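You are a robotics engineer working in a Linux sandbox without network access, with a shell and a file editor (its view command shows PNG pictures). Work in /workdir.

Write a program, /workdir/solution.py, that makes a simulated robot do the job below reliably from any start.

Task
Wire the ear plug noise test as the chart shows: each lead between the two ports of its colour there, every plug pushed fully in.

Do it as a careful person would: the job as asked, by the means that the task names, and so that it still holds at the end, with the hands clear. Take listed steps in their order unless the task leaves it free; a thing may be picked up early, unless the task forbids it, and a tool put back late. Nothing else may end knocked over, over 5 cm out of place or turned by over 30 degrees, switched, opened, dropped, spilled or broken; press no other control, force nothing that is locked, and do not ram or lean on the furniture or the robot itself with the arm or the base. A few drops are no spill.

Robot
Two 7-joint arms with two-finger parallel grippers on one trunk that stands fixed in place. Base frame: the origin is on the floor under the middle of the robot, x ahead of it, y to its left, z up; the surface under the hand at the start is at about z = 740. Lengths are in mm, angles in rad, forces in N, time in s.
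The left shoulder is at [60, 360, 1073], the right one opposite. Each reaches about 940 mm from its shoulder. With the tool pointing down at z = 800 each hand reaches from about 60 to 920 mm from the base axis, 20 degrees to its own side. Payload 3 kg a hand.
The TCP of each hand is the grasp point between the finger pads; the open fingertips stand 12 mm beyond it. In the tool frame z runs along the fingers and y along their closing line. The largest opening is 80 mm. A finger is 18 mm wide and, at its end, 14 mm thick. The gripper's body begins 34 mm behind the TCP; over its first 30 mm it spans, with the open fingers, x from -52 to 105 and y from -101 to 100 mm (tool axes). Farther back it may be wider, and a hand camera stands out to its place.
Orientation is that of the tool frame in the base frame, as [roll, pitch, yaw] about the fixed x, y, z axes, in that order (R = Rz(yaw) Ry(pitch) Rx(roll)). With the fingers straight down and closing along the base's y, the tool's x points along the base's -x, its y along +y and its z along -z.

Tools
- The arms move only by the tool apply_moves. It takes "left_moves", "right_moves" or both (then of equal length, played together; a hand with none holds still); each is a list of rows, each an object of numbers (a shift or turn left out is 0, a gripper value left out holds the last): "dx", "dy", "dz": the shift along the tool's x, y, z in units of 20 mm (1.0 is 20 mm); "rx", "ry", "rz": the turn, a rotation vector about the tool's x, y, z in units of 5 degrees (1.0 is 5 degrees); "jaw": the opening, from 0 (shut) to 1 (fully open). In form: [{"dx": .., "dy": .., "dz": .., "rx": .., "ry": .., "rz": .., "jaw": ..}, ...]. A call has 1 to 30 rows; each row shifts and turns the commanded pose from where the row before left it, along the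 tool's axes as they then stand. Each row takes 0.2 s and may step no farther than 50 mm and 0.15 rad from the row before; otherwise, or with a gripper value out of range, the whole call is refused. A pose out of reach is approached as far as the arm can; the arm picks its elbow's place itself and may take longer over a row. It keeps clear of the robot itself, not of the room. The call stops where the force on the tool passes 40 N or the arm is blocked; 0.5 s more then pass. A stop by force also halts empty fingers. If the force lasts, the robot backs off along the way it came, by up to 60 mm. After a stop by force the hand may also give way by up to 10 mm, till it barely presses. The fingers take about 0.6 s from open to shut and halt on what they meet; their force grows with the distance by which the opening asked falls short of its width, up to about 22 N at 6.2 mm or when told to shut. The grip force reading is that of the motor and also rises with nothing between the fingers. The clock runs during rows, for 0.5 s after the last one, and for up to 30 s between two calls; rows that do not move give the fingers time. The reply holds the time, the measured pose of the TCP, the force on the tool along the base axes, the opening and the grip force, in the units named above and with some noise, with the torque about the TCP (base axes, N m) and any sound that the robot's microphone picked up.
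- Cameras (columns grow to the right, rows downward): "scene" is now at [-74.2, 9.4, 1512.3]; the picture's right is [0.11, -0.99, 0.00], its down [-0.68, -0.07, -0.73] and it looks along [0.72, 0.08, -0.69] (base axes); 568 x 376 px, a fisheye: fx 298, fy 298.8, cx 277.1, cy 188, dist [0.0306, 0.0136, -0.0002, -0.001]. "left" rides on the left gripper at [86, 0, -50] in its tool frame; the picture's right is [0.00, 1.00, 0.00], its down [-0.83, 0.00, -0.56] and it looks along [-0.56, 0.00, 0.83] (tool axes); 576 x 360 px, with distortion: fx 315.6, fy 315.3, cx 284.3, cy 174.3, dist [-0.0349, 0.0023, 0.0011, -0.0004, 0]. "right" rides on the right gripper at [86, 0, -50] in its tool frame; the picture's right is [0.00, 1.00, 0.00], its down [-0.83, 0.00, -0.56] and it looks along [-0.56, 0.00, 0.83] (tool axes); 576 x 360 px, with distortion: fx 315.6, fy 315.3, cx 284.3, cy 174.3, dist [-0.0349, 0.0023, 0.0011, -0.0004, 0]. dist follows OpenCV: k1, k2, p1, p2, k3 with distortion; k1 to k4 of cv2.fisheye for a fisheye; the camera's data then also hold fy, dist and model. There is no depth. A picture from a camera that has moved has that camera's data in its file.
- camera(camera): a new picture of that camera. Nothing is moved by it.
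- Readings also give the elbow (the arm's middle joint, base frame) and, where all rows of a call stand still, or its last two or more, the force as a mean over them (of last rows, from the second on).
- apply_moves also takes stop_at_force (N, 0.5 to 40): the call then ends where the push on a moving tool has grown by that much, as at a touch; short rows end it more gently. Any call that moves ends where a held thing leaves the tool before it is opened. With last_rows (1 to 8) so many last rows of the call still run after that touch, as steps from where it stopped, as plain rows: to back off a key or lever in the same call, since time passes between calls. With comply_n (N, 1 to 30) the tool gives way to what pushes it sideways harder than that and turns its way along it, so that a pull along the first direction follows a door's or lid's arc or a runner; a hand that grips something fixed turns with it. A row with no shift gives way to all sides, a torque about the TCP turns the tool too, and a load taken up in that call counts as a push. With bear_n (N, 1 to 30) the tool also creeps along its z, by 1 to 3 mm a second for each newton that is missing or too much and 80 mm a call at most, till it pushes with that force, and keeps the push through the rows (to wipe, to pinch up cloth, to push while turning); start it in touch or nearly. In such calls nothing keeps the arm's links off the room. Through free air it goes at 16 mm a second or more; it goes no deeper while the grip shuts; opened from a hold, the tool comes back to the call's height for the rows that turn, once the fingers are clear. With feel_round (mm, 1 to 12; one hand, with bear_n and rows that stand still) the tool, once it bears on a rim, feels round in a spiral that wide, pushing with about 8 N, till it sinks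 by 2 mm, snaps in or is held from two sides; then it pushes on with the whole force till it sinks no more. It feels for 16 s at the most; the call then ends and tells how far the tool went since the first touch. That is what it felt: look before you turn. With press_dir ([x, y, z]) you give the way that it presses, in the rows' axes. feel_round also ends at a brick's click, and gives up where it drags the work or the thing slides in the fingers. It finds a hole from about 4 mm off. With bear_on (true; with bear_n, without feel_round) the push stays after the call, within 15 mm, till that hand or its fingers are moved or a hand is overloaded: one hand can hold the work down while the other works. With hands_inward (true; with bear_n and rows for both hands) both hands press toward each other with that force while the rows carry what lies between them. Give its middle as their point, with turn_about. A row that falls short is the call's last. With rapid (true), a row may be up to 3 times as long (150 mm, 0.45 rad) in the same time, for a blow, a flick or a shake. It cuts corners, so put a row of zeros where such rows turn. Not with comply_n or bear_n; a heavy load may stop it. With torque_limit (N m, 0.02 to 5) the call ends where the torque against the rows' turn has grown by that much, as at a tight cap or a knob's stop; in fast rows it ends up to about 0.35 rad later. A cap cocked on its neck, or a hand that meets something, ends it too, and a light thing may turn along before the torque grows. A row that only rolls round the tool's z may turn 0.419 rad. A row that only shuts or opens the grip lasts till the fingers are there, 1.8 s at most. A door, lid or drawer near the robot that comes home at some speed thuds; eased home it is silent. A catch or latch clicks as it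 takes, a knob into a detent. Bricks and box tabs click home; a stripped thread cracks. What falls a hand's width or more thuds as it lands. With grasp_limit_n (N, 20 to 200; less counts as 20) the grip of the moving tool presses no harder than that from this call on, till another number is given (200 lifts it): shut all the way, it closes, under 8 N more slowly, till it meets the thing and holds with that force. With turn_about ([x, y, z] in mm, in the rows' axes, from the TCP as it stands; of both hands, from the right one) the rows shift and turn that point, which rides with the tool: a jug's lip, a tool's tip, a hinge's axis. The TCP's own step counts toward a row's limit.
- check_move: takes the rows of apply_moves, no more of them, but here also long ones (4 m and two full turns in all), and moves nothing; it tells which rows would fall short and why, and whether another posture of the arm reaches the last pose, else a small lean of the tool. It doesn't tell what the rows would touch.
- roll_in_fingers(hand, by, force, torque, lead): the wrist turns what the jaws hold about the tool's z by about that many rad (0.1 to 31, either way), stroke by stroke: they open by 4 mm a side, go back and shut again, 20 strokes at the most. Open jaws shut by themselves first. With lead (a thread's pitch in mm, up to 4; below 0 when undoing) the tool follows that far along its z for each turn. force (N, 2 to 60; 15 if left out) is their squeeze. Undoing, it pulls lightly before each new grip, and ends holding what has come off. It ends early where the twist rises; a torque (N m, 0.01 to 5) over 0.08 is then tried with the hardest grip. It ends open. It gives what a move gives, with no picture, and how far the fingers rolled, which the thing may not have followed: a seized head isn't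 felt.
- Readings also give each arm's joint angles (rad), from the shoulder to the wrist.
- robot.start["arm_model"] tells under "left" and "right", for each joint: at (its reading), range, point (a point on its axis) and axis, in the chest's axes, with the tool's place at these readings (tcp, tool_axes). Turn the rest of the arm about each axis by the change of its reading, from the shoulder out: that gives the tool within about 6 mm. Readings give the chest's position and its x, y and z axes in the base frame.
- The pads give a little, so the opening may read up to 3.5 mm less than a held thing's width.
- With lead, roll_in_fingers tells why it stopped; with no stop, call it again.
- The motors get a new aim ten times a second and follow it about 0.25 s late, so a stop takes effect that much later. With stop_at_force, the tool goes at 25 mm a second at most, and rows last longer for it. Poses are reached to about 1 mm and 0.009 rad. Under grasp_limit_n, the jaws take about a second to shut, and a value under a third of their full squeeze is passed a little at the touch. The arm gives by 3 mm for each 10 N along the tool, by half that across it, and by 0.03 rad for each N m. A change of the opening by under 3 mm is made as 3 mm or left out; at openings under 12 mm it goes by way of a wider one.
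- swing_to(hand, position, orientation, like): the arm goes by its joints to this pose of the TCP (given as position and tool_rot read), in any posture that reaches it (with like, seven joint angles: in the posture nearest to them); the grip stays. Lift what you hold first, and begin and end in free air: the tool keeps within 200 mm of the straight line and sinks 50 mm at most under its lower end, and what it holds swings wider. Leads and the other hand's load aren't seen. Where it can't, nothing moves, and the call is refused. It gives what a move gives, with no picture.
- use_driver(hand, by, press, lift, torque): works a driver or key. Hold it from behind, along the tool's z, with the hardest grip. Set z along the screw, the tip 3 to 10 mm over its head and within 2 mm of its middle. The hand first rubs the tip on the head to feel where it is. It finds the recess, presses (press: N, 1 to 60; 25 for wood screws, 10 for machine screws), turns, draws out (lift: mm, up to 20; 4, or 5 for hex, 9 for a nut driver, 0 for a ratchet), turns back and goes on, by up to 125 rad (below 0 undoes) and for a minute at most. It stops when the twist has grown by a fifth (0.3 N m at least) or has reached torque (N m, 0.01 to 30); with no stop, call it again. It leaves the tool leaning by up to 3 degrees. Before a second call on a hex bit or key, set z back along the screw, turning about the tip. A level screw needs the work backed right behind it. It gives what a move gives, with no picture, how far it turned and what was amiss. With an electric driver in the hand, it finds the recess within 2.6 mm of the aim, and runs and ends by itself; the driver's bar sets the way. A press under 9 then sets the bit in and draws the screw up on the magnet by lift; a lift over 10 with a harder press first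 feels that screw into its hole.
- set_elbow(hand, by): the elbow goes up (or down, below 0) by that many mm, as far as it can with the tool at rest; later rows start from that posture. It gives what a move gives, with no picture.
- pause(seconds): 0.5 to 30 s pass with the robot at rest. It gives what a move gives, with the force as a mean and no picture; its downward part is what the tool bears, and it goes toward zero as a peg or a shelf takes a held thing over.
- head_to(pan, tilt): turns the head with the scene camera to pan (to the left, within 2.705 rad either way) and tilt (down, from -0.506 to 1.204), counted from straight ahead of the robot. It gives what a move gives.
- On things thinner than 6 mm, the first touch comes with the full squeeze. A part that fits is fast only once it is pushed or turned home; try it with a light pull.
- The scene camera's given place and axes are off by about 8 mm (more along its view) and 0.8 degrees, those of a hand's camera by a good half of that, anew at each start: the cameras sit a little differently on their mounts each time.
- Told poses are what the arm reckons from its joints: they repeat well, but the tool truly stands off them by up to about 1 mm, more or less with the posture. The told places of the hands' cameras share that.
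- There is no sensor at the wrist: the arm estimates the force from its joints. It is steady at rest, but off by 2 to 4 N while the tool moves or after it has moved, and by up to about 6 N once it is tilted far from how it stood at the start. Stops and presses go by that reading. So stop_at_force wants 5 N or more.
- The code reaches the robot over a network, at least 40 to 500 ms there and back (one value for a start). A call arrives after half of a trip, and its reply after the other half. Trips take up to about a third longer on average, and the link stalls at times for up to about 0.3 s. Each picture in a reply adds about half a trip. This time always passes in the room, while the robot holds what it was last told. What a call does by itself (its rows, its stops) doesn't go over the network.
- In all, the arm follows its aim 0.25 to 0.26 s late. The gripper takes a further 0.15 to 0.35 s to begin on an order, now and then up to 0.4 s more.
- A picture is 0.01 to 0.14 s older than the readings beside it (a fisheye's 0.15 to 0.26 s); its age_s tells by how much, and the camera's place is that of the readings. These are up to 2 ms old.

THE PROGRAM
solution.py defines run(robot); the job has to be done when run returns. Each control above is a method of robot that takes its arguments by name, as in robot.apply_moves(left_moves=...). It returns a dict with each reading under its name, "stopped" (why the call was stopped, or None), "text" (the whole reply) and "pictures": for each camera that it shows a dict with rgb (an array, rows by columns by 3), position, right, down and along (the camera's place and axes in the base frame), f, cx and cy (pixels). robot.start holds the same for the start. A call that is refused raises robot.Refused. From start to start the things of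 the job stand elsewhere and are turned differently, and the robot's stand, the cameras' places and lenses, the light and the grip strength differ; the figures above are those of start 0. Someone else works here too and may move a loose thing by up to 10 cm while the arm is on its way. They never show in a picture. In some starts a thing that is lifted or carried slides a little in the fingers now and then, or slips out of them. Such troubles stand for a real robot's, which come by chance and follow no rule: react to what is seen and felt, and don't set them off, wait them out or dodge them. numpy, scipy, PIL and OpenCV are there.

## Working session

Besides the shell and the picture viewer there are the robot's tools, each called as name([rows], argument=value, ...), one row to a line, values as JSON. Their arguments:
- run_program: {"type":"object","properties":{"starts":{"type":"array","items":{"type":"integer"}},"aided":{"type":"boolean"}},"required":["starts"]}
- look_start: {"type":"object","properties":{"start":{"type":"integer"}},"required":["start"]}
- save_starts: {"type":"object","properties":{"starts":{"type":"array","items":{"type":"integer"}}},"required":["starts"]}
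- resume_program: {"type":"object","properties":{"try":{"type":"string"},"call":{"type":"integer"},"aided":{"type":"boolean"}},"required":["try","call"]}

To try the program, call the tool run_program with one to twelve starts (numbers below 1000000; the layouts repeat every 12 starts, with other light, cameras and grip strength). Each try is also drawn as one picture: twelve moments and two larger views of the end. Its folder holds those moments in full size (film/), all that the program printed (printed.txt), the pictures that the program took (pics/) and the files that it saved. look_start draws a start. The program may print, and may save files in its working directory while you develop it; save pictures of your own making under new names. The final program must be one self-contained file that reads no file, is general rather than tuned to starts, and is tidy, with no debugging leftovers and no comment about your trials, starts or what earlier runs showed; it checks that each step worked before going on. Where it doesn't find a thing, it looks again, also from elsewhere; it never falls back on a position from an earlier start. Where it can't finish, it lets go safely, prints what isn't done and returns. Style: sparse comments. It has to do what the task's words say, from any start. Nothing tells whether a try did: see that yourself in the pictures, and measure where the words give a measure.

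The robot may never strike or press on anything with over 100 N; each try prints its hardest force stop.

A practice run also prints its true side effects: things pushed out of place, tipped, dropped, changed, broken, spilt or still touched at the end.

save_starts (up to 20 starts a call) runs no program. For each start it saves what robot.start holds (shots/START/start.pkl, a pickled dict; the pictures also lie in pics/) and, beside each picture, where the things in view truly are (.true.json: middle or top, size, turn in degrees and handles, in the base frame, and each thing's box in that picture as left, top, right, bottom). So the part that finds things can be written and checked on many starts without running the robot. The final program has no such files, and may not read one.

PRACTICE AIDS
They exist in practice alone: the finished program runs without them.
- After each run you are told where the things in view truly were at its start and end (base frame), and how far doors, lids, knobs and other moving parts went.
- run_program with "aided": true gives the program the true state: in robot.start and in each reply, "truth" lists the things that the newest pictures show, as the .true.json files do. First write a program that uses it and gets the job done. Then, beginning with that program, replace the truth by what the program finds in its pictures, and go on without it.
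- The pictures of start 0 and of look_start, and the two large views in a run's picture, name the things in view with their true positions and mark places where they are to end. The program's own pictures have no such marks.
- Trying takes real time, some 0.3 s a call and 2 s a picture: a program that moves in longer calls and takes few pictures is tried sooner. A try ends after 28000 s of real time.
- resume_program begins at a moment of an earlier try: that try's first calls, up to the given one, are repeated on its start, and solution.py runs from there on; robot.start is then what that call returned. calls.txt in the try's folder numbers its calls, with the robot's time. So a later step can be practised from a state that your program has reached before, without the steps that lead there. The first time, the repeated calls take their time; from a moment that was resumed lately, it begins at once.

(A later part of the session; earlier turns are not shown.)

```bash
cd /workdir; cat src/i_job.py
```

```text
ROUNDS = 40
MOST_SLIDE = 42.0


class Job:
    def __init__(self, robot):
        self.robot, self.hand = robot, Hand(robot, "left")
        self.mount = np.zeros(6)
        self.bench = self.table = None
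        self.failures, self.presses, self.tried = Counter(), Counter(), defaultdict(list)
        self.order, self.lost = [], None

    def picture(self, camera="left"):
        pic = self.robot.camera(camera=camera)["pictures"][camera]
        self.shots = getattr(self, 'shots', 0) + 1; log('  picture', self.shots, camera, quiet=True)  #DBG
        pic['n'] = self.shots  #DBG
        return View(pic, self.mount if camera == "left" else np.zeros(6))

    def clear_way(self, *poses):
        shares = np.linspace(0, 1, 12)
        for a, b in zip(poses, poses[1:]):
            degs = wrist_turn(a.deg) + shares * (wrist_turn(b.deg) - wrist_turn(a.deg))
            places = a.place + np.outer(shares, b.place - a.place)
            if clearance(self.bench, places, degs, a.tilt + shares * (b.tilt - a.tilt), 80).min() < 25:
                return False
        return True

    def pass_to(self, goal, opening=None):
        """Takes the empty hand to a pose, over the devices if the straight way isn't clear."""
        here, way = self.hand.pose, []
        if here.place[2] < TABLE + 100:
            here = shifted(here, UP * (TABLE + 100 - here.place[2]))
            self.hand.go(here)
        if not self.clear_way(here, goal):
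            way = [p._replace(place=at_height(p.place, max(p.place[2], TABLE + 200))) for p in (here, goal)]
        self.hand.go(*way, goal, opening=opening)

    def free_air(self, pose):
        place = self.bench.point(self.bench.left(pose.place), max(self.bench.out(pose.place), 165), TABLE + 230)
        return Pose(place, pose.deg, min(pose.tilt, 20.0))

    def swing_over(self, goal, rolled=False):
        """Takes the empty hand up into free air and from there to a pose in a fresh posture."""
        hand = self.hand
        if hand.place[2] < TABLE + 200:
            up = hand.pose._replace(place=at_height(hand.place, max(hand.place[2], TABLE + 115)))
            with suppress(Setback):
                hand.go(up, self.free_air(up))
        if not (hand.place[2] > TABLE + 135 and hand.swing(goal, rolled)):
            self.pass_to(goal)

    def travel(self, goal, opening=None):
        try:
            self.pass_to(goal, opening)
        except Setback:
            log('  STALL in travel')  #DBG
            self.swing_over(self.free_air(goal))
            self.pass_to(goal, opening)

    def look(self, pose, opening=None):
        self.travel(pose, opening)
        return self.picture()

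    def find_leads(self):
        Hand(self.robot, "right").go(Pose(np.array([220.0, -380.0, TABLE + 440]), 0.0, 0.0))
        self.hand.go(Pose(np.array([400.0, 380.0, TABLE + 410]), 0.0, 0.0))
        for pan, tilt in ((0.2, 0.8), (0.0, 0.9), (0.5, 0.8), (-0.4, 0.8)):
            self.robot.head_to(pan=pan, tilt=tilt)
            self.robot.pause(seconds=0.5)
            layout = rough_layout(self.picture("scene"))
            if layout:
                self.bench = Bench(layout[0] + 100 * heading(layout[1]), layout[1])
                return
        raise Setback("the leads were not found")

    def overview(self, out=170, shift=0):
        """Three pictures from above the leads."""
        bench, views, lefts = self.bench, [], np.array([-220, 0, 220]) + shift
        for left in lefts[::-1] if bench.left(self.hand.place) > 0 else lefts:
            self.swing_over(Pose(bench.point(left, out, TABLE + 280), bench.deg, -12.0))
            views.append(self.picture())
        return views

    def rings(self, view, least):
        found = find_rings(view, self.bench.middle, self.bench.deg, 440, 130, TABLE + SOCKET_HEIGHT)
        return [(view, pixel) for pixel, likeness, score in found if likeness > 0.8 and score > least]

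    def find_row(self):
        """Lays the row's line through the sockets seen from above; gives the pictures."""
        for out in (165, 215, 115):
            views = self.overview(out)
            places = sighted([s for view in views for s in self.rings(view, 0.45)])
            if len(places) >= 4:
                self.bench.middle = self.bench.point(0, np.median(self.bench.out(places)), TABLE)
                return views
        raise Setback("the devices were not found")

    def look_into(self, left, deg, back, z):
        return self.look(Pose(self.bench.point(left, 0, TABLE + z) - back * heading(deg), deg, 25.0), 80)

    def find_sockets(self, views):
        """Places the devices; the same sightings tell how the camera sits on the hand."""
        bench, count = self.bench, len(self.bench.sockets)
        close, sightings = [], [s for view in views for s in self.rings(view, 0.72)]
        for swing, back, z in ((20, 125, 125), (-12, 150, 150), (5, 110, 110)):
            for i, left in enumerate(np.linspace(285, -285, 6) * np.sign(bench.left(self.hand.place))):
                with suppress(Setback):
                    close.append(self.look_into(left, bench.deg + swing * (-1) ** i, back, z))
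                    sightings = self.rings(close[-1], 0.72) + sightings
            level(sightings, self.mount)
            for _ in range(3):
                groups = sorted(gather(sightings), key=lambda g: -len(g[0]))[:count]
                groups.sort(key=lambda g: -bench.left(g[1]))
                places = adjust(groups, self.mount) if len(groups) > 5 else []
            log('sockets', [len(g[0]) for g in groups], 'mount', self.mount.round(5).tolist())  #DBG
            if len(places) == count and self.place_devices(dict(zip(bench.sockets, places)), close):
                return bench.align()
        raise Setback("not all sockets were found")

    def find_again(self, device):
        """Looks round the place of a device that was moved for its free sockets."""
        bench, views = self.bench, []
        free = [s for s in device.sockets if not s.filled]
        known = [s.place for s in bench.sockets if s.device is not device]
        for side, swing in ((0, 0), (-70, 20), (70, -20), (-130, 0), (130, 0), (0, 30), (0, -30)):
            views.append(self.look_into(bench.left(device.face) + side, bench.deg + swing, 165, 165))
            groups = [g for g in gather([s for view in views for s in self.rings(view, 0.65)])
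                      if np.linalg.norm(np.subtract(known, g[1]), axis=1).min() > 15
                      and np.linalg.norm(g[1] - device.face) < device.width / 2 + 110]
            if len(views) > 2 and len(groups) == len(free):
                places = adjust(sorted(groups, key=lambda g: -bench.left(g[1])))
                if self.place_devices(dict(zip(free, places)), views):
                    return
        # Cables may hide some of the sockets; those that show are taken for the nearest known ones.
        near = {s: g for s, g in product(free, groups) if np.linalg.norm(g[1] - s.place) < 25}
        if near and self.place_devices(dict(zip(near, adjust(list(near.values())))), views):
            return
        raise Setback(f"the {device.name} was not found again")

    def place_devices(self, places, views):
        poses = {}
        for device in {s.device for s in places}:
            sockets = [s for s in device.sockets if s in places]
            found, offsets = np.array([places[s] for s in sockets]), np.array([s.offset for s in sockets], float)
            if len(sockets) > 1:
                deg = bearing(found[0] - found[-1]) - 90
            else:
                middle = found[0] - offsets[0] * heading(self.bench.deg + 90)
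                deg = face_bearing(views, middle, device.width, self.bench.deg)
            faces = found - np.outer(offsets, heading(deg + 90))
            if np.abs(faces - faces.mean(0)).max() > 2.5 or abs(faces[0, 2] - TABLE - SOCKET_HEIGHT) > 3:
                return False
            poses[device] = faces.mean(0), deg
        for device, pose in poses.items():
            device.face, device.deg = pose
            log(' ', device.name, device.face, '%.1f' % device.deg)  #DBG
        return True

    def find_colours(self):
        for left, z, tilt in ((-20, 270, 52.0), (60, 290, 48.0), (-90, 290, 48.0), (0, 330, 42.0)):
            colours = read_chart(self.look(Pose(self.bench.point(left, 130, TABLE + z), self.bench.deg, tilt), 80), self.bench)
            if colours:
                for socket, colour in zip(self.bench.sockets, colours):
                    socket.colour = colour
                return
        raise Setback("the chart could not be read")

    def back_up(self, device):
        """Slides a device against the rail behind the row, so that it can't give way to a plug.

        The fingertips push by turns at its outermost free sockets until it stands firm twice in a row."""
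        hand, bench, inward = self.hand, self.bench, heading(self.bench.deg)
        free = [s for s in device.sockets if not s.filled]
        ends = sorted({free[0], free[-1]}, key=lambda s: -bench.out(s.place))
        touches = [Pose(at_height(s.place - 15 * inward, TABLE + 49), bench.deg, 45.0) for s in ends]
        depths, firm, away = np.zeros(len(ends)), 0, 70 * UP - 45 * inward
        self.swing_over(shifted(touches[0], 170 * UP - 110 * inward), rolled=bench.left(device.face) < 0)
        self.travel(shifted(touches[0], away), 22)
        for stroke in range(12):
            i, back = stroke % len(ends), depths.min() - 11
            start = shifted(touches[i], back * inward)
            hand.go(shifted(start, 12 * UP), start, step=30)
            hand.feel((min(depths[i] + 20, MOST_SLIDE) - back) * inward, 21 + 5 * firm, step=1.5)
            depth = (hand.place - touches[i].place) @ inward
            log('  push back', ends[i].name, 'by %.1f' % depth, bool(hand.reply['stopped']))  #DBG
            firm, depths[i] = (firm + 1) * (depth < depths[i] + 2), depth
            hand.go(shifted(start, 12 * UP), step=20)
            if firm == 2:
                break
        hand.go(shifted(hand.pose, away))

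    def prepare(self):
        self.find_leads()
        self.find_sockets(self.find_row())
        self.find_colours()
        for device in sorted(self.bench.devices, key=lambda d: -d.height):
            with suppress(Setback):
                self.back_up(device)
        self.find_sockets(self.find_row())

    def survey(self, **where):
        bench, views = self.bench, self.overview(**where)
        self.inspect(views)
        self.table = TableMap(bench, views)
        if bench.limits is None and self.table.plugs:
            bench.limits = self.table.limits()
            log('limits', bench.limits)  #DBG

    def sight(self, view, socket):
        """How far from its known place a picture shows an empty socket, or None if it shows none there."""
        deg = socket.device.deg
        for pixel, likeness, _ in find_rings(view, socket.place, deg, 14, 22, socket.place[2]):
            off = view.on_plane(pixel, socket.place, heading(deg))[0] - socket.place
            log('  ring off left %.2f up %.2f like %.2f score %.2f' % (off @ heading(deg + 90), off[2], likeness, _))  #DBG
            if likeness > 0.75 and np.linalg.norm(off) < 4:
                return off
        return None

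    def inspect(self, views):
        """Checks that the plugs that were put in are still there, and how deep."""
        for socket in [s for s in self.bench.sockets if s.filled]:
            fits = [fit_seated(v, socket) for v in views if v.shows(socket.out(BODY), 15)]
            (off, score), empty = max(fits, key=lambda f: f[1], default=(np.zeros(3), 0)), False
            log('  inspect', socket.name, off, '%.2f' % score)  #DBG
            for side in (40, -40):
                if score < 0.42 or off[0] > 0.5:
                    with suppress(Setback):
                        above = socket.out(75) - side * heading(socket.device.deg + 90) + 135 * UP
                        view = self.look(Pose(above, socket.device.deg, 0.0))
                        off, score = fit_seated(view, socket)
                        empty = score < 0.42 and (empty or self.sight(view, socket) is not None)
                        log('  inspect closer', socket.name, off, '%.2f' % score, empty)  #DBG
            if empty or score < 0.3 and not socket.home:
                socket.filled = socket.home = False
            elif score > 0.3:
                socket.home, socket.plug_off = socket.home and off[0] < 1.2, off

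    def socket_for(self, plug):
        """The socket on the plug's own side, unless the other one spares dragging the lead's far end."""
        free, mate = [s for s in self.bench.pair(plug.colour) if not s.filled], self.table.mate(plug)
        if not mate:
            return min(free, key=lambda s: np.linalg.norm(s.place - plug.middle))
        own = free[int(self.bench.left(plug.middle) < self.bench.left(mate.middle))]
        return min(free, key=lambda s: strain(s, mate) + np.linalg.norm(s.place - own.place) / 75)

    def plan(self, plug):
        """A grip on the plug, or else a pinch to move it to a better place, or None."""
        table, tried, earlier = self.table, self.tried[plug.colour], self.order[:self.order.index(plug.colour)]
        goal = self.socket_for(plug).out(120)
        if earlier:
            return plan_fetch(table, table.with_arches(earlier), plug, goal, tried)
        grip = plan_grip(table, plug)
        if grip is not None and not self.hand.can_reach(grip.pose):
            grip = None
        if grip is not None and not times_tried(grip.pose.place, tried, 4):
            return grip
        return plan_fetch(table, table, plug, goal, tried) or grip

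    def covers(self, colour):
        return sum(self.table.lies_on(top, colour) for top in {p.colour for p in self.table.plugs} - {colour})

    def turn(self, colour):
        """Leads are wired one at a time: those of the row's middle first, and of equals the innermost and uppermost.

        The row's first socket comes last, since the lead in it would cover the others' far plugs."""
        sockets, pair = self.bench.sockets, self.bench.pair(colour)
        free, at_end = [s for s in pair if not s.filled], sockets[0] in pair or sockets[-1] in pair
        depth = self.bench.out(self.table.lead(colour)).mean() + 50 * self.covers(colour)
        return free == sockets[:1], len(free), at_end, [colour] != self.order[:1], depth

    def effort(self, plug, hold):
        """Ranks the holds on a lead's two plugs: the one that is harder to get at goes first, before it is pushed about."""
        bench, socket, mate = self.bench, self.socket_for(plug), self.table.mate(plug)
        cost = self.failures[socket] + 12 * (socket is bench.sockets[0]) - 15 * (not plug.score and bench.margin(plug.middle) < 0)
        if hold.lay:
            cost += hold.cost / 4 + bench.out(plug.middle) / 50 - 4
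        if mate and (hold.regrip or not hold.lay):
            cost += strain(socket, mate) + 6 * (bench.out(mate.middle) < 70)
< truncated lines 281-372 >
...he {colour} lead is not in the fingers")

    def fetch(self, plug, pinch):
        """Lifts a plug and lays it where it can be gripped for its socket; the fingers end loose around it."""
        hand, bench, lay, overhang = self.hand, self.bench, pinch.lay, max(pinch.overhang, 0)
        d = lay.deg + 180 * (not pinch.forward); q = lay.place + (pinch.overhang + 25) * heading(d); log('  lay', plug.colour, 'at (%.0f, %.0f, %.0f)' % (bench.left(q), bench.out(q), wrap(d)), 'regrip' * bool(pinch.regrip))  #DBG
        log('  pinch', bench.left(pinch.pose.place).round(), bench.out(pinch.pose.place).round(), 'deg %.0f tilt %d open %.0f over %d fwd %s cost %.1f' % (pinch.pose[1:] + pinch[2:6]))  #DBG
        self.take(pinch.width, plug.colour)
        if pinch.regrip:
            lay = lay._replace(place=at_height(lay.place, pinch.pose.place[2] + 1.5))
        hanging = overhang + RELIEF + BODY + self.socket_for(plug).kind.pin
        height = min(35 + hanging * (0.45 + overhang / 250), 150)
        if anchor(bench, plug.colour) is not None:
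            height = min(height, 0.6 * (CABLE_LENGTH - overhang - 65))
        ahead = heading(lay.deg + 180 * (not pinch.forward)) * (0.45 * overhang + 10)
        way = self.lane(shifted(hand.pose, height * UP), shifted(lay, ahead + height * UP), plug.colour)
        try:
            self.carry(way + [shifted(lay, 0.25 * ahead + 22 * UP)], plug.colour, CABLE_LENGTH - overhang - 55)
        except Setback:
            self.lower()
            raise
        self.picture()  #DBG
        hand.feel(lay.place - hand.pose.place, 8, step=5)
        hand.grip(pinch.width + 10)

    def regrip(self, pose):
        """Leans the loose fingers into the grip for a socket, with the plug lying between them."""
        hand = self.hand
        hand.go(shifted(pose, 3 * UP), step=4)
        hand.feel(-5.5 * UP, 6, step=1)
        log('  regrip: off', hand.place - pose.place); self.picture()  #DBG
        if hand.place[2] > pose.place[2] + 2.6:
            raise Setback("the fingers met something above the table")

    def lower(self):
        """Brings what the fingers hold down to the table where they are."""
        hand = self.hand
        low = next((z for z in np.arange(TABLE + 21, hand.place[2], 5)
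                    if clearance(self.bench, at_height(hand.place, z), *hand.pose[1:], 30) > 4), hand.place[2])
        if low < hand.place[2] - 3:
            hand.feel((low - hand.place[2]) * UP, 8, step=5)

    def put_down(self, plug, grip):
        """Lays a held plug on the table, on a free spot if there is one."""
        lay, cost = plan_lay(self.table, plug, grip, self.hand.place, [])
        pose = lay if cost < 6 else grip.pose
        back = shifted(self.hand.pose, -30 * heading(self.hand.pose.deg) * (self.bench.out(self.hand.place) < 100))
        with suppress(Setback):
            self.carry([back] + self.lane(shifted(back, 30 * UP), shifted(pose, 70 * UP), plug.colour), plug.colour)
        self.lower()

    @staticmethod
    def seat_pose(socket, behind=GRIP_BACK, tilt=GRIP_TILT):
        """The hand's pose at which a plug that it holds so far behind the nose is home."""
        return Pose(socket.out(behind) + (fingertip_drop(tilt) - socket.kind.radius) * UP, socket.device.deg, tilt)

    def aim_at(self, socket, seat):
        """Looks at the socket past the held plug; gives the seat pose that makes up for how the plug is held."""
        hand, radius = self.hand, socket.kind.radius
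        inward, left, off = heading(seat.deg), heading(seat.deg + 90), None
        for side in (0, 16, -16):
            hand.go(shifted(seat, 30 * UP - 80 * inward + side * left), step=15)
            view, usual = self.picture(), hand.place - seat.place + socket.out(BODY)
            rear, score = fit_held(view, socket.colour, usual, seat.deg, radius)
            slip = np.array([inward, left, UP]) @ (rear - usual) - 0.4 * UP
            log('  held', slip, '%.2f' % score)  #DBG
            if score < 0.35 or abs(slip[0]) > 13 or not -3.5 < slip[2] < 6.5:
                raise Setback(f"the {socket.colour} plug has slipped in the fingers")
            off = self.sight(view, socket)
            if off is not None:
                break
        slip[0] -= np.clip(slip[0], -2.5, 2.5)
        place = seat.place - slip @ np.array([inward, left, UP]) + (0 if off is None else off)
        # A rear end that sits high was lifted by its cable while the nose lay on the table.
        return Pose(place, seat.deg, seat.tilt + np.degrees(max(slip[2], 0) / BODY))

    def find_hole(self, socket, seat):
        """Feels for the hole with the pin, a little higher or lower each time, and ends in line with it."""
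        hand, snaps, inward, left = self.hand, self.hand.snaps, heading(seat.deg), heading(seat.deg + 90)
        hand.tow([shifted(seat, -(socket.kind.pin + 14) * inward)])
        for side, lift in ((0, 0), (0, 2), (0, -2), (0, 4), (0, -4), (2, 0), (-2, 0), (0, -6), (0, 6)):
            aside = side * left + lift * UP
            mouth = shifted(seat, aside - socket.kind.pin * inward)
            hand.settle(shifted(mouth, -5 * inward))
            touched = hand.feel(min(13, socket.kind.pin + 6.5 - self.short(socket, seat)) * inward, 6, step=1)
            depth = (hand.place - mouth.place) @ inward
            log('  poke', side, lift, 'depth %.1f side %.1f up %.1f' % (depth, (hand.place - mouth.place) @ left, (hand.place - mouth.place)[2]))  #DBG
            if touched and depth < 6 and hand.snaps == snaps:
                hand.feel(7 * inward, 9, step=1)
                touched = (hand.place - mouth.place) @ inward < depth + 1.8
                log('  again depth %.1f' % ((hand.place - mouth.place) @ inward), touched, 'F', np.array([inward, left, UP]) @ hand.read('contact_force'))  #DBG
            if not touched or depth >= 6 or hand.snaps > snaps:
                if aside.any() and hand.snaps == snaps:
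                    hand.feel(2 * inward - aside, 12, step=1)
                return
            hand.go(shifted(mouth, -5 * inward))
        self.lost = socket.device
        raise Setback(f"the {socket.colour} plug missed the {socket.name} socket")

    @staticmethod
    def short(socket, seat):
        """How far short of a seat pose the hand has to stop, to keep off a tall face."""
        return (socket.device.height > 100) * max(stand_off(seat.tilt) - (socket.place - seat.place) @ heading(seat.deg), 0)

    def push_home(self, socket, seat, snaps):
        """Pushes a plug that has entered its socket until one more snap is heard or it stands firm, then lets go of it.

        If the grip doesn't allow that, the plug is left standing out, to be pressed in with another."""
        hand, inward, short = self.hand, heading(seat.deg), self.short(socket, seat)
        seat = hand.place + ((seat.place - hand.place) @ inward) * inward
        for extra in (4, 7, 11, 16, 24, 32, 40) if short < 2 else (-short,):
            stray = hand.place - seat - ((hand.place - seat) @ inward) * inward
            if hand.snaps > snaps or hand.feel(((seat - hand.pose.place) @ inward + extra) * inward - stray, 32, step=2.5):
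                break
            log('  push', np.array([inward, heading(socket.device.deg + 90), UP]) @ (hand.place - seat), hand.reply.get('heard'), 'F', np.array([inward, heading(socket.device.deg + 90), UP]) @ hand.read('contact_force'))  #DBG
        # A plug that is pressed a second time may have been home already, and then makes no sound.
        socket.home, socket.filled = hand.snaps > snaps or socket.filled, True
        slid = (hand.place - seat) @ inward - 4
        log('  pushed', socket.name, 'snap' * (hand.snaps > snaps), 'slid %.1f short %.1f' % (slid, short))  #DBG
        socket.device.face = socket.device.face + max(slid, 0) * inward
        if slid > 2 and not all(s.filled for s in socket.device.sockets):
            self.lost = socket.device
        hand.stay()
        if short < 2:
            hand.feel(-1.0 * inward, 26)
        hand.grip(2 * socket.kind.radius + 11)
        hand.go(shifted(hand.pose, 28 * UP - 18 * inward), shifted(hand.pose, 70 * UP - 45 * inward), step=15)
        self.picture()  #DBG

    def plug_in(self, plug, socket, grip, back):
        """Takes the plug between the fingers to its socket, first drawing it `back`."""
        hand, seat = self.hand, self.seat_pose(socket, grip.overhang + BODY + RELIEF, grip.pose.tilt)
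        log('  grip', plug.colour, self.bench.left(grip.pose.place).round(), self.bench.out(grip.pose.place).round(), '%.0f' % grip.pose.deg, 'skew %.0f tilt %d behind %d' % (wrap(grip.pose.deg - plug.deg), grip.pose.tilt, grip.overhang + 40), '->', socket.name, 'back %.0f' % np.linalg.norm(back))  #DBG
        self.take(grip.width, plug.colour)
        snaps = hand.snaps
        try:
            free = shifted(hand.pose, 6 * UP + back)
            way = self.lane(shifted(free, 74 * UP), shifted(seat, 45 * UP - 80 * heading(seat.deg)), plug.colour)
            self.carry([free] + way, plug.colour)
            seat = self.aim_at(socket, seat)
            if self.short(socket, seat) > socket.kind.pin - 4:
                raise Setback(f"the {plug.colour} plug sits too far back in the fingers")
            self.find_hole(socket, seat)
        except Setback as e:  #DBG
            log('  trouble with plug in hand:', e); self.picture()  #DBG
            if hand.opening > 1:  #DBG
                self.put_down(plug, grip)  #DBG
            raise  #DBG
        except Setback:
            if hand.opening > 1:
                self.put_down(plug, grip)
            raise
        self.push_home(socket, seat, snaps)

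    def press_in(self, socket):
        """Takes a fresh grip on a plug that stands out, and pushes it home and its device against the rail."""
        (proud, side, turn), seat, width = socket.plug_off, self.seat_pose(socket), 2 * socket.kind.radius
        seat = Pose(seat.place + side * heading(seat.deg + 90), seat.deg + turn, seat.tilt)
        inward = heading(seat.deg)
        pose = shifted(seat, -(proud + 2.5) * inward)
        log('  press in', socket.name, socket.plug_off)  #DBG
        self.travel(shifted(pose, 70 * UP - 45 * inward), width + 11)
        self.hand.settle(shifted(pose, 28 * UP - 18 * inward))
        if self.hand.feel(18 * inward - 28 * UP, 8, step=3):
            raise Setback(f"the fingers met something at the {socket.name} socket")
        self.take(width, socket.colour)
        self.push_home(socket, seat, self.hand.snaps)

    def let_go(self):
        """Opens the fingers a little, lifts them off whatever they were at, and opens them wide to shed any cable."""
        hand = self.hand
        if hand.opening < 15:
            hand.grip(hand.opening + 10)
        back = -heading(self.bench.deg) * np.clip(70 - self.bench.out(hand.place), 0, 40)
        hand.go(shifted(hand.pose, 0.15 * back + 25 * UP), shifted(hand.pose, back + 55 * UP), step=15)
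        hand.grip(80)

    def move(self, plug, hold):
        socket = self.socket_for(plug)
        self.tried[plug.colour].append(hold.pose.place)
        self.reach_down(hold.pose, hold.opening)
        if not hold.lay:
            self.plug_in(plug, socket, hold, draw_back(self.table, plug))
            return
        self.failures[socket] += 1
        self.fetch(plug, hold)
        if hold.regrip:
            self.regrip(hold.regrip.pose)
            self.plug_in(plug, socket, hold.regrip, 0)
        else:
            self.let_go()

    def step(self):
        """Does the next thing that the pictures call for; tells whether there was any."""
        for socket in self.bench.sockets:
            if socket.filled and not socket.home and self.presses[socket] < 5:
                self.presses[socket] += 1
                self.press_in(socket)
                return True
        choice = self.choose()
        if choice is None:
            return False
        socket = self.socket_for(choice[0])
        try:
            self.move(*self.look_closer(*choice))
        except Setback:
            self.failures[socket] += 3
            raise
        return True

    def recover(self, device):
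        """Finds a device that has moved, and sets it against the rail again if it came forward."""
        before = [self.bench.out(s.place) for s in device.sockets]
        self.find_again(device)
        if np.max([self.bench.out(s.place) for s in device.sockets] - np.array(before)) > 3:
            self.back_up(device)
            self.find_again(device)

    def work(self):
        self.prepare()
        elsewhere, idle = ({}, {"out": 215, "shift": 60}, {"out": 120, "shift": -60}), 0
        for _ in range(ROUNDS):
            try:
                if self.lost:
                    device, self.lost = self.lost, None
                    self.recover(device)
                self.survey(**elsewhere[idle])
                dump(self, 'survey')  #DBG
                if all(s.home for s in self.bench.sockets):
                    return
                idle = 0 if self.step() else idle + 1
                if idle == len(elsewhere):
                    return
            except Setback as trouble:
                print("Setback:", trouble)
                log('SETBACK', trouble); self.picture()  #DBG
                with suppress(Setback):
                    self.let_go()
        self.swing_over(self.free_air(self.hand.pose))


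def run(robot):
    job = Job(robot)
    try:
        job.work()
    except Setback as trouble:
        print("Gave up:", trouble)
    missing = [s.name for s in job.bench.sockets if not s.home] if job.bench else ["any socket"]
    print("Not done: no plug is seated in " + ", ".join(missing) if missing else "All eight plugs are seated.")
def dump(job, tag, M=None):  #DBG
    M = M or job.table; im = np.zeros(M.points.shape, np.float32)  #DBG
    for i, v in enumerate(M.sources): im[M.source == i] = v.sample(v.rgb, M.points[M.source == i])  #DBG
    im[M.gap_aloft == 0] = 200  #DBG
    im = np.ascontiguousarray(np.clip(im, 0, 255).astype(np.uint8)); I = lambda p: tuple(int(round(x)) for x in M.cell(p))  #DBG
    for p in M.plugs:  #DBG
        cv2.arrowedLine(im, I(p.middle), I(p.middle + 50 * heading(p.deg)), (255, 255, 255), 1)  #DBG
        for q in p.cable[::3]: cv2.circle(im, I(q), 1, (255, 255, 255), -1)  #DBG
    job.dumps = getattr(job, 'dumps', 0) + 1; name = 'map%02d_%s' % (job.dumps, tag); cv2.putText(im, name, (90, 30), 0, 0.7, (255, 0, 255), 2)  #DBG
    cv2.imwrite(name + '.jpg', im[:340, 80:1000, ::-1]); log('MAP', name, 'clock', job.hand.reply['clock'])  #DBG
    import pickle; b = job.bench; pickle.dump(dict(middle=b.middle, deg=b.deg, devices=[(d.face, d.deg) for d in b.devices], sockets=[(s.colour, s.filled, s.home) for s in b.sockets], views=[v.pic['n'] for v in M.sources], limits=b.limits, tried=dict(job.tried), order=job.order, mount=job.mount), open(name + '.pkl', 'wb'))  #DBG
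```

```bash
cd /workdir; sed -n 278,374p src/i_job.py
```

```text
            cost += hold.cost / 4 + bench.out(plug.middle) / 50 - 4
        if mate and (hold.regrip or not hold.lay):
            cost += strain(socket, mate) + 6 * (bench.out(mate.middle) < 70)
        return cost

    def choose(self):
        """The plug to go on with and what to do with it; first come those that the next lead would shut in."""
        table = self.table
        log('options', [(p.colour[0], round(float(self.bench.left(p.middle))), round(float(self.bench.out(p.middle))), round(p.deg), int(self.covers(p.colour)), int(table.enclosed(p))) for p in table.plugs])  #DBG
        self.order = sorted({p.colour for p in table.plugs}, key=self.turn)
        for colour in list(self.order):
            options = [(p, self.plan(p)) for p in table.plugs if p.colour == colour]
            options = [option for option in options if option[1] is not None]
            if options:
                best, later = min(options, key=lambda option: self.effort(*option)), table.without(colour).with_arches([colour])
                fetching = best[1].lay and not best[1].regrip
                for plug in sorted(table.plugs, key=lambda p: self.covers(p.colour)):
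                    waits = plug.colour == colour or fetching and table.lies_on(colour, plug.colour)
                    if not waits and len(self.tried[plug.colour]) < 5 and shut_in(table, later, plug):
                        hold = self.plan(plug)
                        if hold is not None:
                            return plug, hold
                return best
            self.order.append(self.order.pop(0))
        return None

    def look_closer(self, plug, hold):
        """Looks down on the plug and on where the fingers are to go; gives the plug and the hold on it anew."""
        pose = hold.pose
        spot = (plug.middle + 2 * pose.place) / 3
        for height in range(110, 260, 15):
            above = Pose(at_height(spot + (80 - 0.55 * height) * heading(pose.deg), TABLE + height), pose.deg, 10.0)
            if clearance(self.bench, *above, 80) > 25:
                break
        close = TableMap(self.bench, self.table.views, self.look(above, 80))
        dump(self, 'close', close)  #DBG
        near = [p for p in close.plugs if p.colour == plug.colour and p.score
                and np.linalg.norm(p.middle - plug.middle) < (12 if plug.score else 60)]
        if near:
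            self.table, plug = close, near[0]
        # A plug that is half hidden or lies askew can still be moved by its cable.
        fresh = self.plan(plug if near else plug._replace(score=0))
        if fresh is None or not near and close.at(close.gaps[plug.colour], fresh.pose.place) > 3:
            self.tried[plug.colour].append(pose.place)
            raise Setback(f"the {plug.colour} lead can't be taken where it was meant to be")
        return plug, fresh

    def reach_down(self, pose, opening):
        """Brings the open fingers down to a pose, feeling for the table and for what lies on it."""
        hand = self.hand
        height = next((h for h in range(45, 200, 15) if clearance(self.bench, pose.place + h * UP, *pose[1:], 80) > 25), 200)
        self.travel(shifted(pose, max(height, 90) * UP), opening)
        hand.go(shifted(pose, height * UP))
        if not hand.feel((22 - height) * UP, 9, step=10):
            hand.settle(shifted(pose, 20 * UP))
            hand.feel(-22.5 * UP, 6, step=3, ease=9.6)
        log('  down: off', hand.place - pose.place)  #DBG
        if hand.place[2] > pose.place[2] + 2.6:
            raise Setback("the fingers met something above the table")
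        if pose.place[2] > TABLE + fingertip_drop(pose.tilt) + 1:
            hand.settle(pose._replace(place=at_height(pose.place, max(pose.place[2], hand.place[2] + 0.5))))

    def carry(self, way, colour, slack=CABLE_LENGTH - 65):
        """Follows poses with a lead in hand, cutting corners that its plugged end would not allow."""
        fixed, last, poses = anchor(self.bench, colour), self.hand.pose, []
        for pose in way:
            parts = int(np.linalg.norm(pose.place - last.place) / 25) + 1
            for f in np.arange(1, parts + 1) / parts:
                place = last.place + f * (pose.place - last.place)
                if fixed is not None:
                    tether = max(slack, np.linalg.norm(self.hand.place - fixed))
                    flat = at_height(place - fixed, 0)
                    allowed = np.sqrt(max(tether**2 - (place[2] - fixed[2]) ** 2, 1))
                    place = place - flat * max(0, 1 - allowed / (np.linalg.norm(flat) + 1e-6))
                poses.append(Pose(place, wrist_turn(last.deg) + f * (wrist_turn(pose.deg) - wrist_turn(last.deg)),
                                  last.tilt + f * (pose.tilt - last.tilt)))
            last = pose
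        self.hand.tow(poses + way[-1:])

    def lane(self, start, goal, colour):
        """Poses from `start` to `goal` that keep off the faces and go round the leads already in place."""
        bench = self.bench
        ends = bench.left(start.place), bench.left(goal.place)
        passed = sum(s.filled and s.colour != colour and min(ends) < bench.left(s.place) < max(ends) for s in bench.sockets)
        least = (180 if passed else 125) + max(bench.out(d.face) for d in bench.devices)
        way = [p._replace(place=bench.point(bench.left(p.place), max(least, bench.out(p.place)), p.place[2])) for p in (start, goal)]
        fixed = anchor(bench, colour)
        if fixed is not None and passed > 2 and abs(ends[0] - bench.left(fixed)) > 130:
            wide = bench.left(fixed) + np.clip(ends[0] - bench.left(fixed), -130, 130)
            way.insert(1, start._replace(place=bench.point(wide, 310, start.place[2])))
        return [start, *way, goal]

    def take(self, width, colour):
        if not -3.6 < self.hand.grip(0) - width < 0.8:
            raise Setback(f"the {colour} lead is not in the fingers")

    def fetch(self, plug, pinch):
```

```bash
cd /workdir; cat src/h_plan.py src/g_hand.py
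```

```text
GRIP_TILT = 31.0
GRIP_BACK = 27.0
TAIL = BODY + RELIEF - GRIP_BACK
OVER_CABLE = 2 * CABLE_RADIUS + 0.4

# Cost, distance behind the plug's nose, skew and tilt of the grips from which a plug can go into a socket.
GRIPS = sorted((abs(skew) / 25 + (GRIP_TILT - tilt) / 7 + (GRIP_BACK - behind) / 10, behind, skew, tilt)
               for behind, skew, tilt in product((GRIP_BACK, 21, 16), (0, 15, -15, 29, -29), (GRIP_TILT, 24))
               if behind == 21 or skew == 0)

# A way to take a lead; `overhang` counts from the end of the plug's relief, below 0 on its body.
# With `lay`, the plug is moved to a better place, where the fingers may change to the hold `regrip`.
Hold = namedtuple("Hold", "pose width opening overhang forward cost lay regrip", defaults=[None, None])


def opening_for(width, play, skew=0):
    return min((width + 18 * np.sin(np.radians(abs(skew))) + play) / np.cos(np.radians(skew)), 80)


def stand_off(tilt):
    """How near to a tall face the TCP may come, for the box on the gripper's side."""
    return 52 * np.cos(np.radians(tilt)) - 41 * np.sin(np.radians(tilt)) + 3


def patch(places, degs, ahead, half):
    """Points that cover a rectangle on the table round each place; `ahead` is its range along the bearing."""
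    xs, ys = np.meshgrid(np.linspace(*ahead, int((ahead[1] - ahead[0]) / 5) + 2), np.linspace(-half, half, int(half / 2.5) + 2))
    return (np.asarray(places)[..., None, :] + xs.reshape(-1, 1) * heading(degs)[..., None, :]
            + ys.reshape(-1, 1) * heading(np.add(degs, 90))[..., None, :])


def under_fingers(places, degs, ahead, opening):
    side = heading(np.add(degs, 90)) * (opening / 2 + 7)
    return np.concatenate([patch(places + side, degs, ahead, 7), patch(places - side, degs, ahead, 7)], -2)


def times_tried(spots, tried, radius):
    return sum(np.linalg.norm((spots - place)[..., :2], axis=-1) < radius for place in tried)


def draw_back(table, plug):
    """The shift that takes a plug backward out from under other cables."""
    ahead = np.arange(-12, BODY / 2 + table.bench.pair(plug.colour)[0].kind.pin + 4, 2.0)
    crossed = table.at(table.gap(plug.colour), plug.middle + np.outer(ahead, heading(plug.deg))) < 1.5
    return -heading(plug.deg) * (ahead[-1] - ahead[crossed].min() + 4 if crossed.any() else 0)


def plan_grip(table, plug):
    """The best hold from which a plug can go straight into its socket, or None if something is in the way.

    In a skewed grip the closing fingers turn the plug into line."""
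    bench, kind = table.bench, table.bench.pair(plug.colour)[0].kind
    others, anything, other_plugs = table.gap(plug.colour), table.gap(), table.gap_to_plugs(plug)
    flanks = [patch(plug.middle + s * (kind.radius + 3) * heading(plug.deg + 90), plug.deg, (-12, 12), 0) for s in (-1, 1)]
    if not plug.score or table.enclosed(plug) or max(table.at(others, flank).min() for flank in flanks) < 1.5:
        return None
    back = draw_back(table, plug)
    for cost, behind, skew, tilt in GRIPS:
        deg, opening = plug.deg + skew, opening_for(2 * kind.radius, 7, skew)
        place = at_height(plug.middle - (behind - BODY / 2) * heading(plug.deg), TABLE + fingertip_drop(tilt))
        if (stand_off(tilt) - behind < kind.pin - 5 and within_reach(place, deg, tilt)
                and clearance(bench, [place, place + back], deg, tilt, opening).min() > 4
                and (not skew or bench.distance(place + (behind + kind.pin) * heading(deg)) > 4)
                and table.at(others, patch(place, deg, (-6, 8), opening / 2 + 14)).min() > 0.5
                and table.at(anything, under_fingers(place, deg, (-6, 8), opening + 3)).min() > 0
                and table.at(table.gap_aloft, patch(place, deg, (-8, 14), opening / 2 + 14)).min() > 1
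                and table.at(other_plugs, patch(place, deg, (-12, 16), opening / 2 + 16)).min() > 0.5
                and (tilt < GRIP_TILT or table.at(other_plugs, patch(place, deg, (-122, -90), 15)).min() > 2)):
            return Hold(Pose(place, deg, tilt), 2 * kind.radius, opening, behind - BODY - RELIEF, True, cost)
    return None


def plan_pinch(table, plug, on_body, forward, tried):
    """The best way to take a lead by its cable, or by its plug with fingers that may close above other cables.

    A skewed pinch keeps the wide gripper off the devices."""
    others, anything, enclosed = table.gap(plug.colour), table.gap(), table.enclosed(plug)
    if on_body:
        if enclosed or not plug.score:
            return None
        width, overhangs = 2 * table.bench.pair(plug.colour)[0].kind.radius, np.arange(-35.0, -13, 3)
        spots = plug.middle - np.outer(overhangs + RELIEF + BODY / 2, heading(plug.deg))
        toward, postures = np.full(len(spots), plug.deg), product((0, 15, -15, 30, -30), (0, 24))
        crossed = table.at(others, patch(spots, toward, (-11, 11), 1.5)).min(1) < 1
        aloft = table.at(table.gap_aloft, patch(spots, toward, (-9, 9), width / 2 + 18)).min(1)
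        in_way = table.gap_to_plugs(plug)
        extra = np.abs(overhangs + 20) / 25 + 4 * np.clip(1 - aloft / 4, 0, 1) + np.where(crossed, np.inf, 0)
    else:
        index = np.arange(enclosed + 3, min(len(plug.cable) - 2, 62))
        index = index[table.bench.margin(plug.cable[index]) > -8]
        if not len(index):
            return None
        width, overhangs, spots = 2 * CABLE_RADIUS, plug.unseen + 4.0 * index, plug.cable[index]
        chords = plug.cable[index - 2] - plug.cable[index + 2]
        toward = np.degrees(np.arctan2(chords[:, 1], chords[:, 0]))
        postures = product((0, 25, -25, 45, -45, 58, -58, 69, -69), (8, 16, 24))
        in_way = np.minimum(others, table.gap_to_plugs())
        extra = 0.3 + index / 9 + (np.maximum(index - 20, 0) / 12.5) ** 2
    extra = extra + 1.5 * times_tried(spots, tried, 14)
    best = None
    for skew, tilt in postures:
        opening = opening_for(width, 7 if on_body else 10.6, skew)
        places = spots + np.outer(TABLE + fingertip_drop(tilt) - spots[:, 2], UP)
        degs = toward + skew + (0 if forward else 180)
        room = clearance(table.bench, places, degs, tilt, opening)
        landing = table.at(anything, under_fingers(places, degs, (-8, 8), opening + 3 * on_body)).min(1)
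        swept = patch(places, degs, (-9, 9), opening / 2 + 14)
        free = table.at(in_way, swept).min(1)
        blocked = (room < 4) | (free < 1) | ~within_reach(places, degs, tilt)
        if on_body:
            landing = np.where((landing < 0.7) | (table.at(others, swept).min(1) < 1), 0, 4)
            places[landing == 0, 2] += OVER_CABLE
        cost = (extra + (skew / (30 if on_body else 55)) ** 2 + tilt / 100 + np.clip(1 - room / 12, 0, 1)
                + np.clip(1 - landing / 4, 0, 1) + np.clip(1 - free / 5, 0, 1))
        cost[blocked | (landing < 0.7) & (tilt > 0)] = np.inf
        i = cost.argmin()
        if np.isfinite(cost[i]) and (best is None or cost[i] < best.cost):
            best = Hold(Pose(places[i], degs[i], tilt), width, opening, overhangs[i], forward, cost[i])
    return best


def anchor(bench, colour):
    """Where the cable leaves the end that is plugged in, if one is."""
    return next((s.out(BODY + RELIEF + 25) for s in bench.pair(colour) if s.filled), None)


def strain(socket, mate):
    """How much a lead's loose end, `mate`, is pulled or pushed about when the other goes into this socket."""
    return abs(np.linalg.norm(socket.out(65) - mate.middle) - 350) / 50


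def far_end(table, plug):
    """Where the other end of a plug's lead lies, and how much lead there is up to it."""
    fixed, mate = anchor(table.bench, plug.colour), table.mate(plug)
    if fixed is not None:
        return fixed, CABLE_LENGTH + TAIL - 25
    if mate:
        return mate.middle, CABLE_LENGTH + TAIL + 25
    return plug.cable[-1], 4.0 * len(plug.cable) + TAIL


def plan_lay(table, plug, hold, goal, tried):
    """The pose for letting go of a lead so that its plug lies free, if possible on the way to `goal`; and its cost.

    A springy cable bows outward between its ends, so each spot has one bearing at which the plug stays."""
    bench, kind, tilt = table.bench, table.bench.pair(plug.colour)[0].kind, hold.pose.tilt if hold.overhang < 0 else 8
    (low, high), (root, length), loose = bench.limits, far_end(table, plug), anchor(bench, plug.colour) is None
    spots = lattice(bench.point(0, 0, TABLE + fingertip_drop(GRIP_TILT)), heading(bench.deg + 90), np.arange(low[0], high[0], 6),
                    -heading(bench.deg), np.arange(56, high[1], 4)).reshape(-1, 3)
    span = np.linalg.norm((spots - root)[:, :2], axis=1)
    along = np.degrees(np.arctan2(spots[:, 1] - root[1], spots[:, 0] - root[0]))
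    side, bow = np.sign(wrap(bench.deg - along)), 2 * np.sqrt(np.clip(1 - span / length, 0, 1))
    degs, bend = along + side * np.degrees(bow), side * np.degrees(bow) * max(hold.overhang - 20, 0) / length
    bulge = bench.out((spots + root) / 2 + (0.28 * length * bow)[:, None] * heading(along - 90 * side))
    ends, tips = spots - (TAIL + hold.overhang) * heading(degs - bend), spots + (GRIP_BACK + kind.pin) * heading(degs)
    turns = degs - 2 * bend + (0 if hold.forward else 180)
    margin = np.minimum(bench.margin(ends), bench.margin(tips))
    keep = within_reach(spots, degs, GRIP_TILT) & within_reach(ends, turns, 0) & (bench.distance(tips) > 16)
    keep &= (margin > 0) & (span > 120) & (span < length + (100 if loose else -25))
    if not keep.any():
        return None, np.inf
    others, plugs = table.gap(plug.colour), table.gap_to_plugs(plug)

    def crowding(image, ahead, half, wanted):
        return np.clip(1 - table.at(image, patch(spots[keep], degs[keep], ahead, half)).min(1) / wanted, 0, 1)

    way, eased = np.linalg.norm(spots - plug.middle, axis=1), min(330 if loose else 250, np.linalg.norm(plug.middle - root))
    cost = (way / 300 + (way / 350) ** 2 + np.linalg.norm(spots - goal, axis=1) / 400 + 2.5 * np.clip(1 - margin / 40, 0, 1) ** 1.5
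            + np.clip(bulge - high[1] - 25, 0, None) / 40 + np.clip(span - length, 0, None) / 50
            + np.clip(eased - span, 0, None) / 45 + 2 * times_tried(spots, tried, 25))
    cost[~keep] = np.inf
    cost[keep] += (4 * crowding(others, (-6, 9), kind.radius + 18, 12) + 2 * crowding(others, (9, GRIP_BACK), 5, 8)
                   + 0.3 * crowding(others, (GRIP_BACK, GRIP_BACK + kind.pin), 0, 8)
                   + 3 * crowding(plugs, (-TAIL - min(hold.overhang, 60) - 50, GRIP_BACK + kind.pin), 0, 30)
                   + 2.5 * crowding(plugs, (-122, -90), 0, 42)
                   + 4 * crowding(table.gap_aloft, (-60, GRIP_BACK + kind.pin), 0, 20)
                   + 2 * crowding(table.gap_busy, (-120, GRIP_BACK), 0, 30)
                   + 5 * crowding(table.gap_to_loops(plug.colour), (-150, GRIP_BACK), 0, 45))
    best = np.argsort(cost)[:2000]
    room = np.minimum(*(clearance(bench, spots[best], degs[best] + off, GRIP_TILT, 22) for off in (-10, 10)))
    cost = cost[best] + 3 * np.clip(1 - room / 15, 0, 2)
    cost[clearance(bench, ends[best], turns[best], tilt, 25) < 10] = np.inf
    i = best[cost.argmin()]
    return Pose(at_height(ends[i], TABLE + fingertip_drop(tilt) + 6), turns[i], tilt), cost.min()


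def pinches(table, plug, tried):
    options = (plan_pinch(table, plug, on_body, forward, tried) for on_body, forward in product((True, False), repeat=2))
    return [pinch for pinch in options if pinch is not None]


def plan_regrip(table, plug, pinch):
    """The grip for its socket that a plug allows once it is laid from a pinch on its body, or None."""
    middle = pinch.lay.place + (pinch.overhang + RELIEF + BODY / 2) * heading(pinch.lay.deg)
    laid = plug._replace(middle=middle, deg=pinch.lay.deg, cable=middle[None])
    grip = plan_grip(table.without(plug.colour), laid) if pinch.overhang < 0 and pinch.forward else None
    return grip if grip is not None and grip.pose.deg == laid.deg else None


def plan_fetch(table, later, plug, goal, tried):
    """The best pinch of a plug's lead, with the place to lay it so that it is free in the map `later`; or None."""
    options = []
    for pinch in pinches(table, plug, tried):
        if all(pinch.cost < o.cost - 0.5 for o in options):
            lay, cost = plan_lay(later, plug, pinch, goal, tried)
            if np.isfinite(cost):
                pinch = pinch._replace(lay=lay, cost=pinch.cost + cost)
                regrip = plan_regrip(table, plug, pinch) if later is table else None
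                options.append(pinch._replace(regrip=regrip, cost=pinch.cost - 1.5 * bool(regrip)))
    return min(options, key=lambda o: o.cost, default=None)


def shut_in(table, later, plug):
    """Whether a plug is hard to get at in the map `later`, and much easier now."""
    out = table.bench.out(plug.middle)
    if out < 175 and later.at(later.gap_to_loops(plug.colour), plug.middle) < 30:
        return True
    if out > 150 or plan_grip(later, plug) is not None:
        return False
    now, then = (min((pinch.cost for pinch in pinches(t, plug, [])), default=np.inf) for t in (table, later))
    log('  shut in?', plug.colour, table.bench.left(plug.middle).round(), '%.1f %.1f' % (now, then))  #DBG
    return then > max(now + 2, 6)


Pose = namedtuple("Pose", "place deg tilt")

SHOULDER = np.array([60.0, 360.0, 1073.0])
WRIST_RANGE = (-195.0, 88.0)


def wrist_turn(deg):
    """The same bearing, counted so that the wrist never turns through its stop."""
    return wrap(deg - np.mean(WRIST_RANGE)) + np.mean(WRIST_RANGE)


def within_reach(places, degs, tilts):
    wrists = places - 215 * tool(degs, tilts)[..., 2]
    degs = wrist_turn(degs)
    return (degs > WRIST_RANGE[0]) & (degs < WRIST_RANGE[1]) & (np.linalg.norm(wrists - SHOULDER, axis=-1) < 790)


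def shifted(pose, by):
    return pose._replace(place=pose.place + by)


def fingertip_drop(tilt):
    return 12 * np.cos(np.radians(tilt)) + 9 * np.abs(np.sin(np.radians(tilt)))


def hand_outline(opening):
    """Points on the gripper, its side box, its camera and the wrist, in tool axes."""
    def spread(sections, ys):
        return [(x, y, z) for x, z in sections for y in ys]

    half = opening / 2
    ring = np.radians(np.arange(0, 360, 20))
    return np.array(spread([(-20, -34), (-10, -34), (0, -34), (10, -34), (20, -34), (-30, -70), (30, -70), (-30, -100)],
                           np.linspace(-101, 101, 25))
                    + spread([(-52, -41), (-36, -41), (-52, -63), (-52, -85)], np.linspace(-20, 20, 5))
                    + spread([(93, -48), (105, -67), (72, -62), (87, -82), (55, -90)], (-15, 0, 15))
                    + spread([(-9, 12), (9, 12), (-10, -3), (10, -3)], (-half - 15, -half, half, half + 15))
                    + spread([(-11, -18), (11, -18)], (-half - 26, -half - 13, -half, half, half + 13, half + 26))
                    + [(45 * np.cos(a), 45 * np.sin(a), z) for a in ring for z in (-112, -140, -170)])


def clearance(bench, places, degs, tilts, opening):
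    """The gap between the hand at each of these poses and the devices with their plugs."""
    points = np.asarray(places)[..., None, :] + hand_outline(opening) @ np.swapaxes(tool(degs, tilts), -1, -2)
    return bench.distance(points).min(-1)


class Hand:
    def __init__(self, robot, side):
        self.robot, self.side, self.reply = robot, side, robot.start
        self.aim = self.place, self.axes
        self.pose = Pose(self.place, bearing(np.cross(self.axes[:, 1], UP)), 0.0)
        self.snaps = 0

    def read(self, name):
        return np.array(self.reply[f"{self.side}_{name}"], float)

    @property
    def place(self):
        return self.read("position")

    @property
    def axes(self):
        return Rotation.from_euler("xyz", self.read("tool_rot")).as_matrix()

    @property
    def opening(self):
        return float(self.read("opening"))

    def rows(self, poses, step, turn=0.14):
        (place, axes), last, rows = self.aim, self.pose._replace(place=self.aim[0]), []
        for pose in poses:
            sweep = wrist_turn(pose.deg) - wrist_turn(last.deg)
            parts = int(np.ceil(max(np.linalg.norm(pose.place - last.place) / step,
                                    np.radians(np.hypot(sweep, pose.tilt - last.tilt)) / turn, 1)))
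            for f in np.arange(1, parts + 1) / parts:
                shift = last.place + f * (pose.place - last.place) - place
                goal = tool(last.deg + f * sweep, last.tilt + f * (pose.tilt - last.tilt))
                spin = Rotation.from_matrix(axes.T @ goal).as_rotvec()
                pieces = int(np.linalg.norm(spin) / (turn + 0.005)) + 1
                for _ in range(pieces):
                    numbers = np.concatenate([axes.T @ shift / 20, np.degrees(spin) / 5]) / pieces
                    rows.append(dict(zip(("dx", "dy", "dz", "rx", "ry", "rz"), numbers.tolist())))
                    place, axes = place + shift / pieces, axes @ Rotation.from_rotvec(spin / pieces).as_matrix()
            last = pose
        return rows

    def play(self, rows, **options):
        for i in range(0, len(rows), 30):
            self.reply = self.robot.apply_moves(**{f"{self.side}_moves": rows[i:i + 30]}, **options)
            log('   play', len(rows), options, self.place, 'F', self.read('contact_force'), 'op', self.opening, 'q', self.read('joint angles'), self.reply.get('heard', ''), str(self.reply['stopped'] or '').replace('the force on the tool changed by as much as was asked','TOUCH')[:260], quiet=True)  #DBG
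            self.snaps += "snap" in str(self.reply.get("heard"))
            if self.reply["stopped"]:
                return False
        return True

    def can_reach(self, pose):
        rows = self.rows([pose], 150, 0.4)
        return "fall short" not in self.robot.check_move(**{f"{self.side}_moves": rows})["text"]

    def go(self, *poses, opening=None, step=45):
        """Moves through free air; raises Setback if the hand doesn't get there."""
        for _ in range(3):
            rows = self.rows(poses, step)
            if opening is not None:
                rows[0]["jaw"] = opening / 80
            arrived = self.play(rows)
            self.pose, poses = poses[-1], poses[-1:]
            self.aim = self.pose.place, tool(self.pose.deg, self.pose.tilt)
            turned_off = Rotation.from_matrix(self.axes.T @ self.aim[1]).magnitude()
            if arrived and np.linalg.norm(self.place - self.pose.place) < 2.2 and turned_off < 0.02:
                return
            self.aim = self.place, self.axes
            if not arrived:
                break
        self.stay()
        raise Setback("the hand did not get to where it was sent")

    def stay(self):
        """Takes the measured pose as the one to go on from."""
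        deg = bearing(np.cross(self.axes[:, 1], UP))
        self.aim = self.place, self.axes
        self.pose = Pose(self.place, deg, np.degrees(np.arctan2(self.axes[:, 2] @ heading(deg), -self.axes[2, 2])))

    def tow(self, poses):
        """Moves slowly with a lead in hand; if that pulls twice at the same spot, backs off and raises Setback."""
        way, done, last_stop = [self.pose, *poses], 0, np.full(3, np.inf)
        while not self.play(self.rows(way[done + 1:] or way[-1:], 26), stop_at_force=9):
            self.stay()
            done += int(np.argmin([np.linalg.norm(pose.place - self.place) for pose in way[done:]]))
            if self.opening < 0.5:
                raise Setback("the lead slipped out of the fingers")
            if np.linalg.norm(self.place - last_stop) < 20:
                self.go(way[max(done - 2, 0)], step=12)
                raise Setback("the lead is caught on something")
            last_stop = self.place
        self.pose, self.aim = way[-1], (way[-1].place, tool(way[-1].deg, way[-1].tilt))
        if np.linalg.norm(self.place - self.pose.place) > 2.2:
            self.stay()
            self.go(way[-1], step=20)

    def swing(self, pose, rolled=False):
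        """Goes to a pose by the joints and tells whether the arm could.

        It ends with the elbow up, or else `rolled` over, in which posture the fingers can point farther ahead."""
        azimuth, axes = np.radians(bearing(pose.place - SHOULDER)), tool(pose.deg, pose.tilt)
        like = [-azimuth, 0.1, 0.0, 2.0, 0.0, 1.3, np.radians(wrist_turn(pose.deg)) - azimuth]
        if rolled:
            like = [-azimuth - 1.2, 1.2, 1.1, 2.2, -2.4, 0.8, 1.3]
        try:
            self.reply = self.robot.swing_to(hand=self.side, position=pose.place.tolist(), like=like,
                                             orientation=Rotation.from_matrix(axes).as_euler("xyz").tolist())
        except self.robot.Refused as e:
            log('   swing refused', e)  #DBG
            return False
        log('   swing', self.place - pose.place, np.degrees(Rotation.from_matrix(self.axes.T @ axes).as_rotvec()), 'q', self.read('joint angles'), self.reply['stopped'] or '')  #DBG
        if self.reply["stopped"]:
            self.stay()
            return False
        self.aim, self.pose = (pose.place, axes), pose
        return True

    def settle(self, pose):
        """Goes to a pose and takes out what the arm's own tracking leaves over."""
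        self.go(pose, step=20)
        for _ in range(3):
            if np.linalg.norm(self.place - pose.place) > 0.5:
                self.aim = self.place, self.aim[1]
                self.go(pose)

    def feel(self, by, force, step=2.0, ease=0.0):
        """Moves straight, creeping over the last `ease` mm, until the push has grown by `force`; tells whether it did."""
        start, shares = self.aim[0], 1 - np.linspace(ease, 0, int(ease / 0.7) + 1) / np.linalg.norm(by)
        free = self.play(self.rows([self.pose._replace(place=start + f * by) for f in shares], step), stop_at_force=force)
        done = 1.0 if free else (self.place - start) @ by / (by @ by)
        self.aim = start + done * by, self.aim[1]
        self.pose = self.pose._replace(place=self.aim[0])
        return not free

    def grip(self, opening):
        self.play([{"jaw": opening / 80}])
        return self.opening
```

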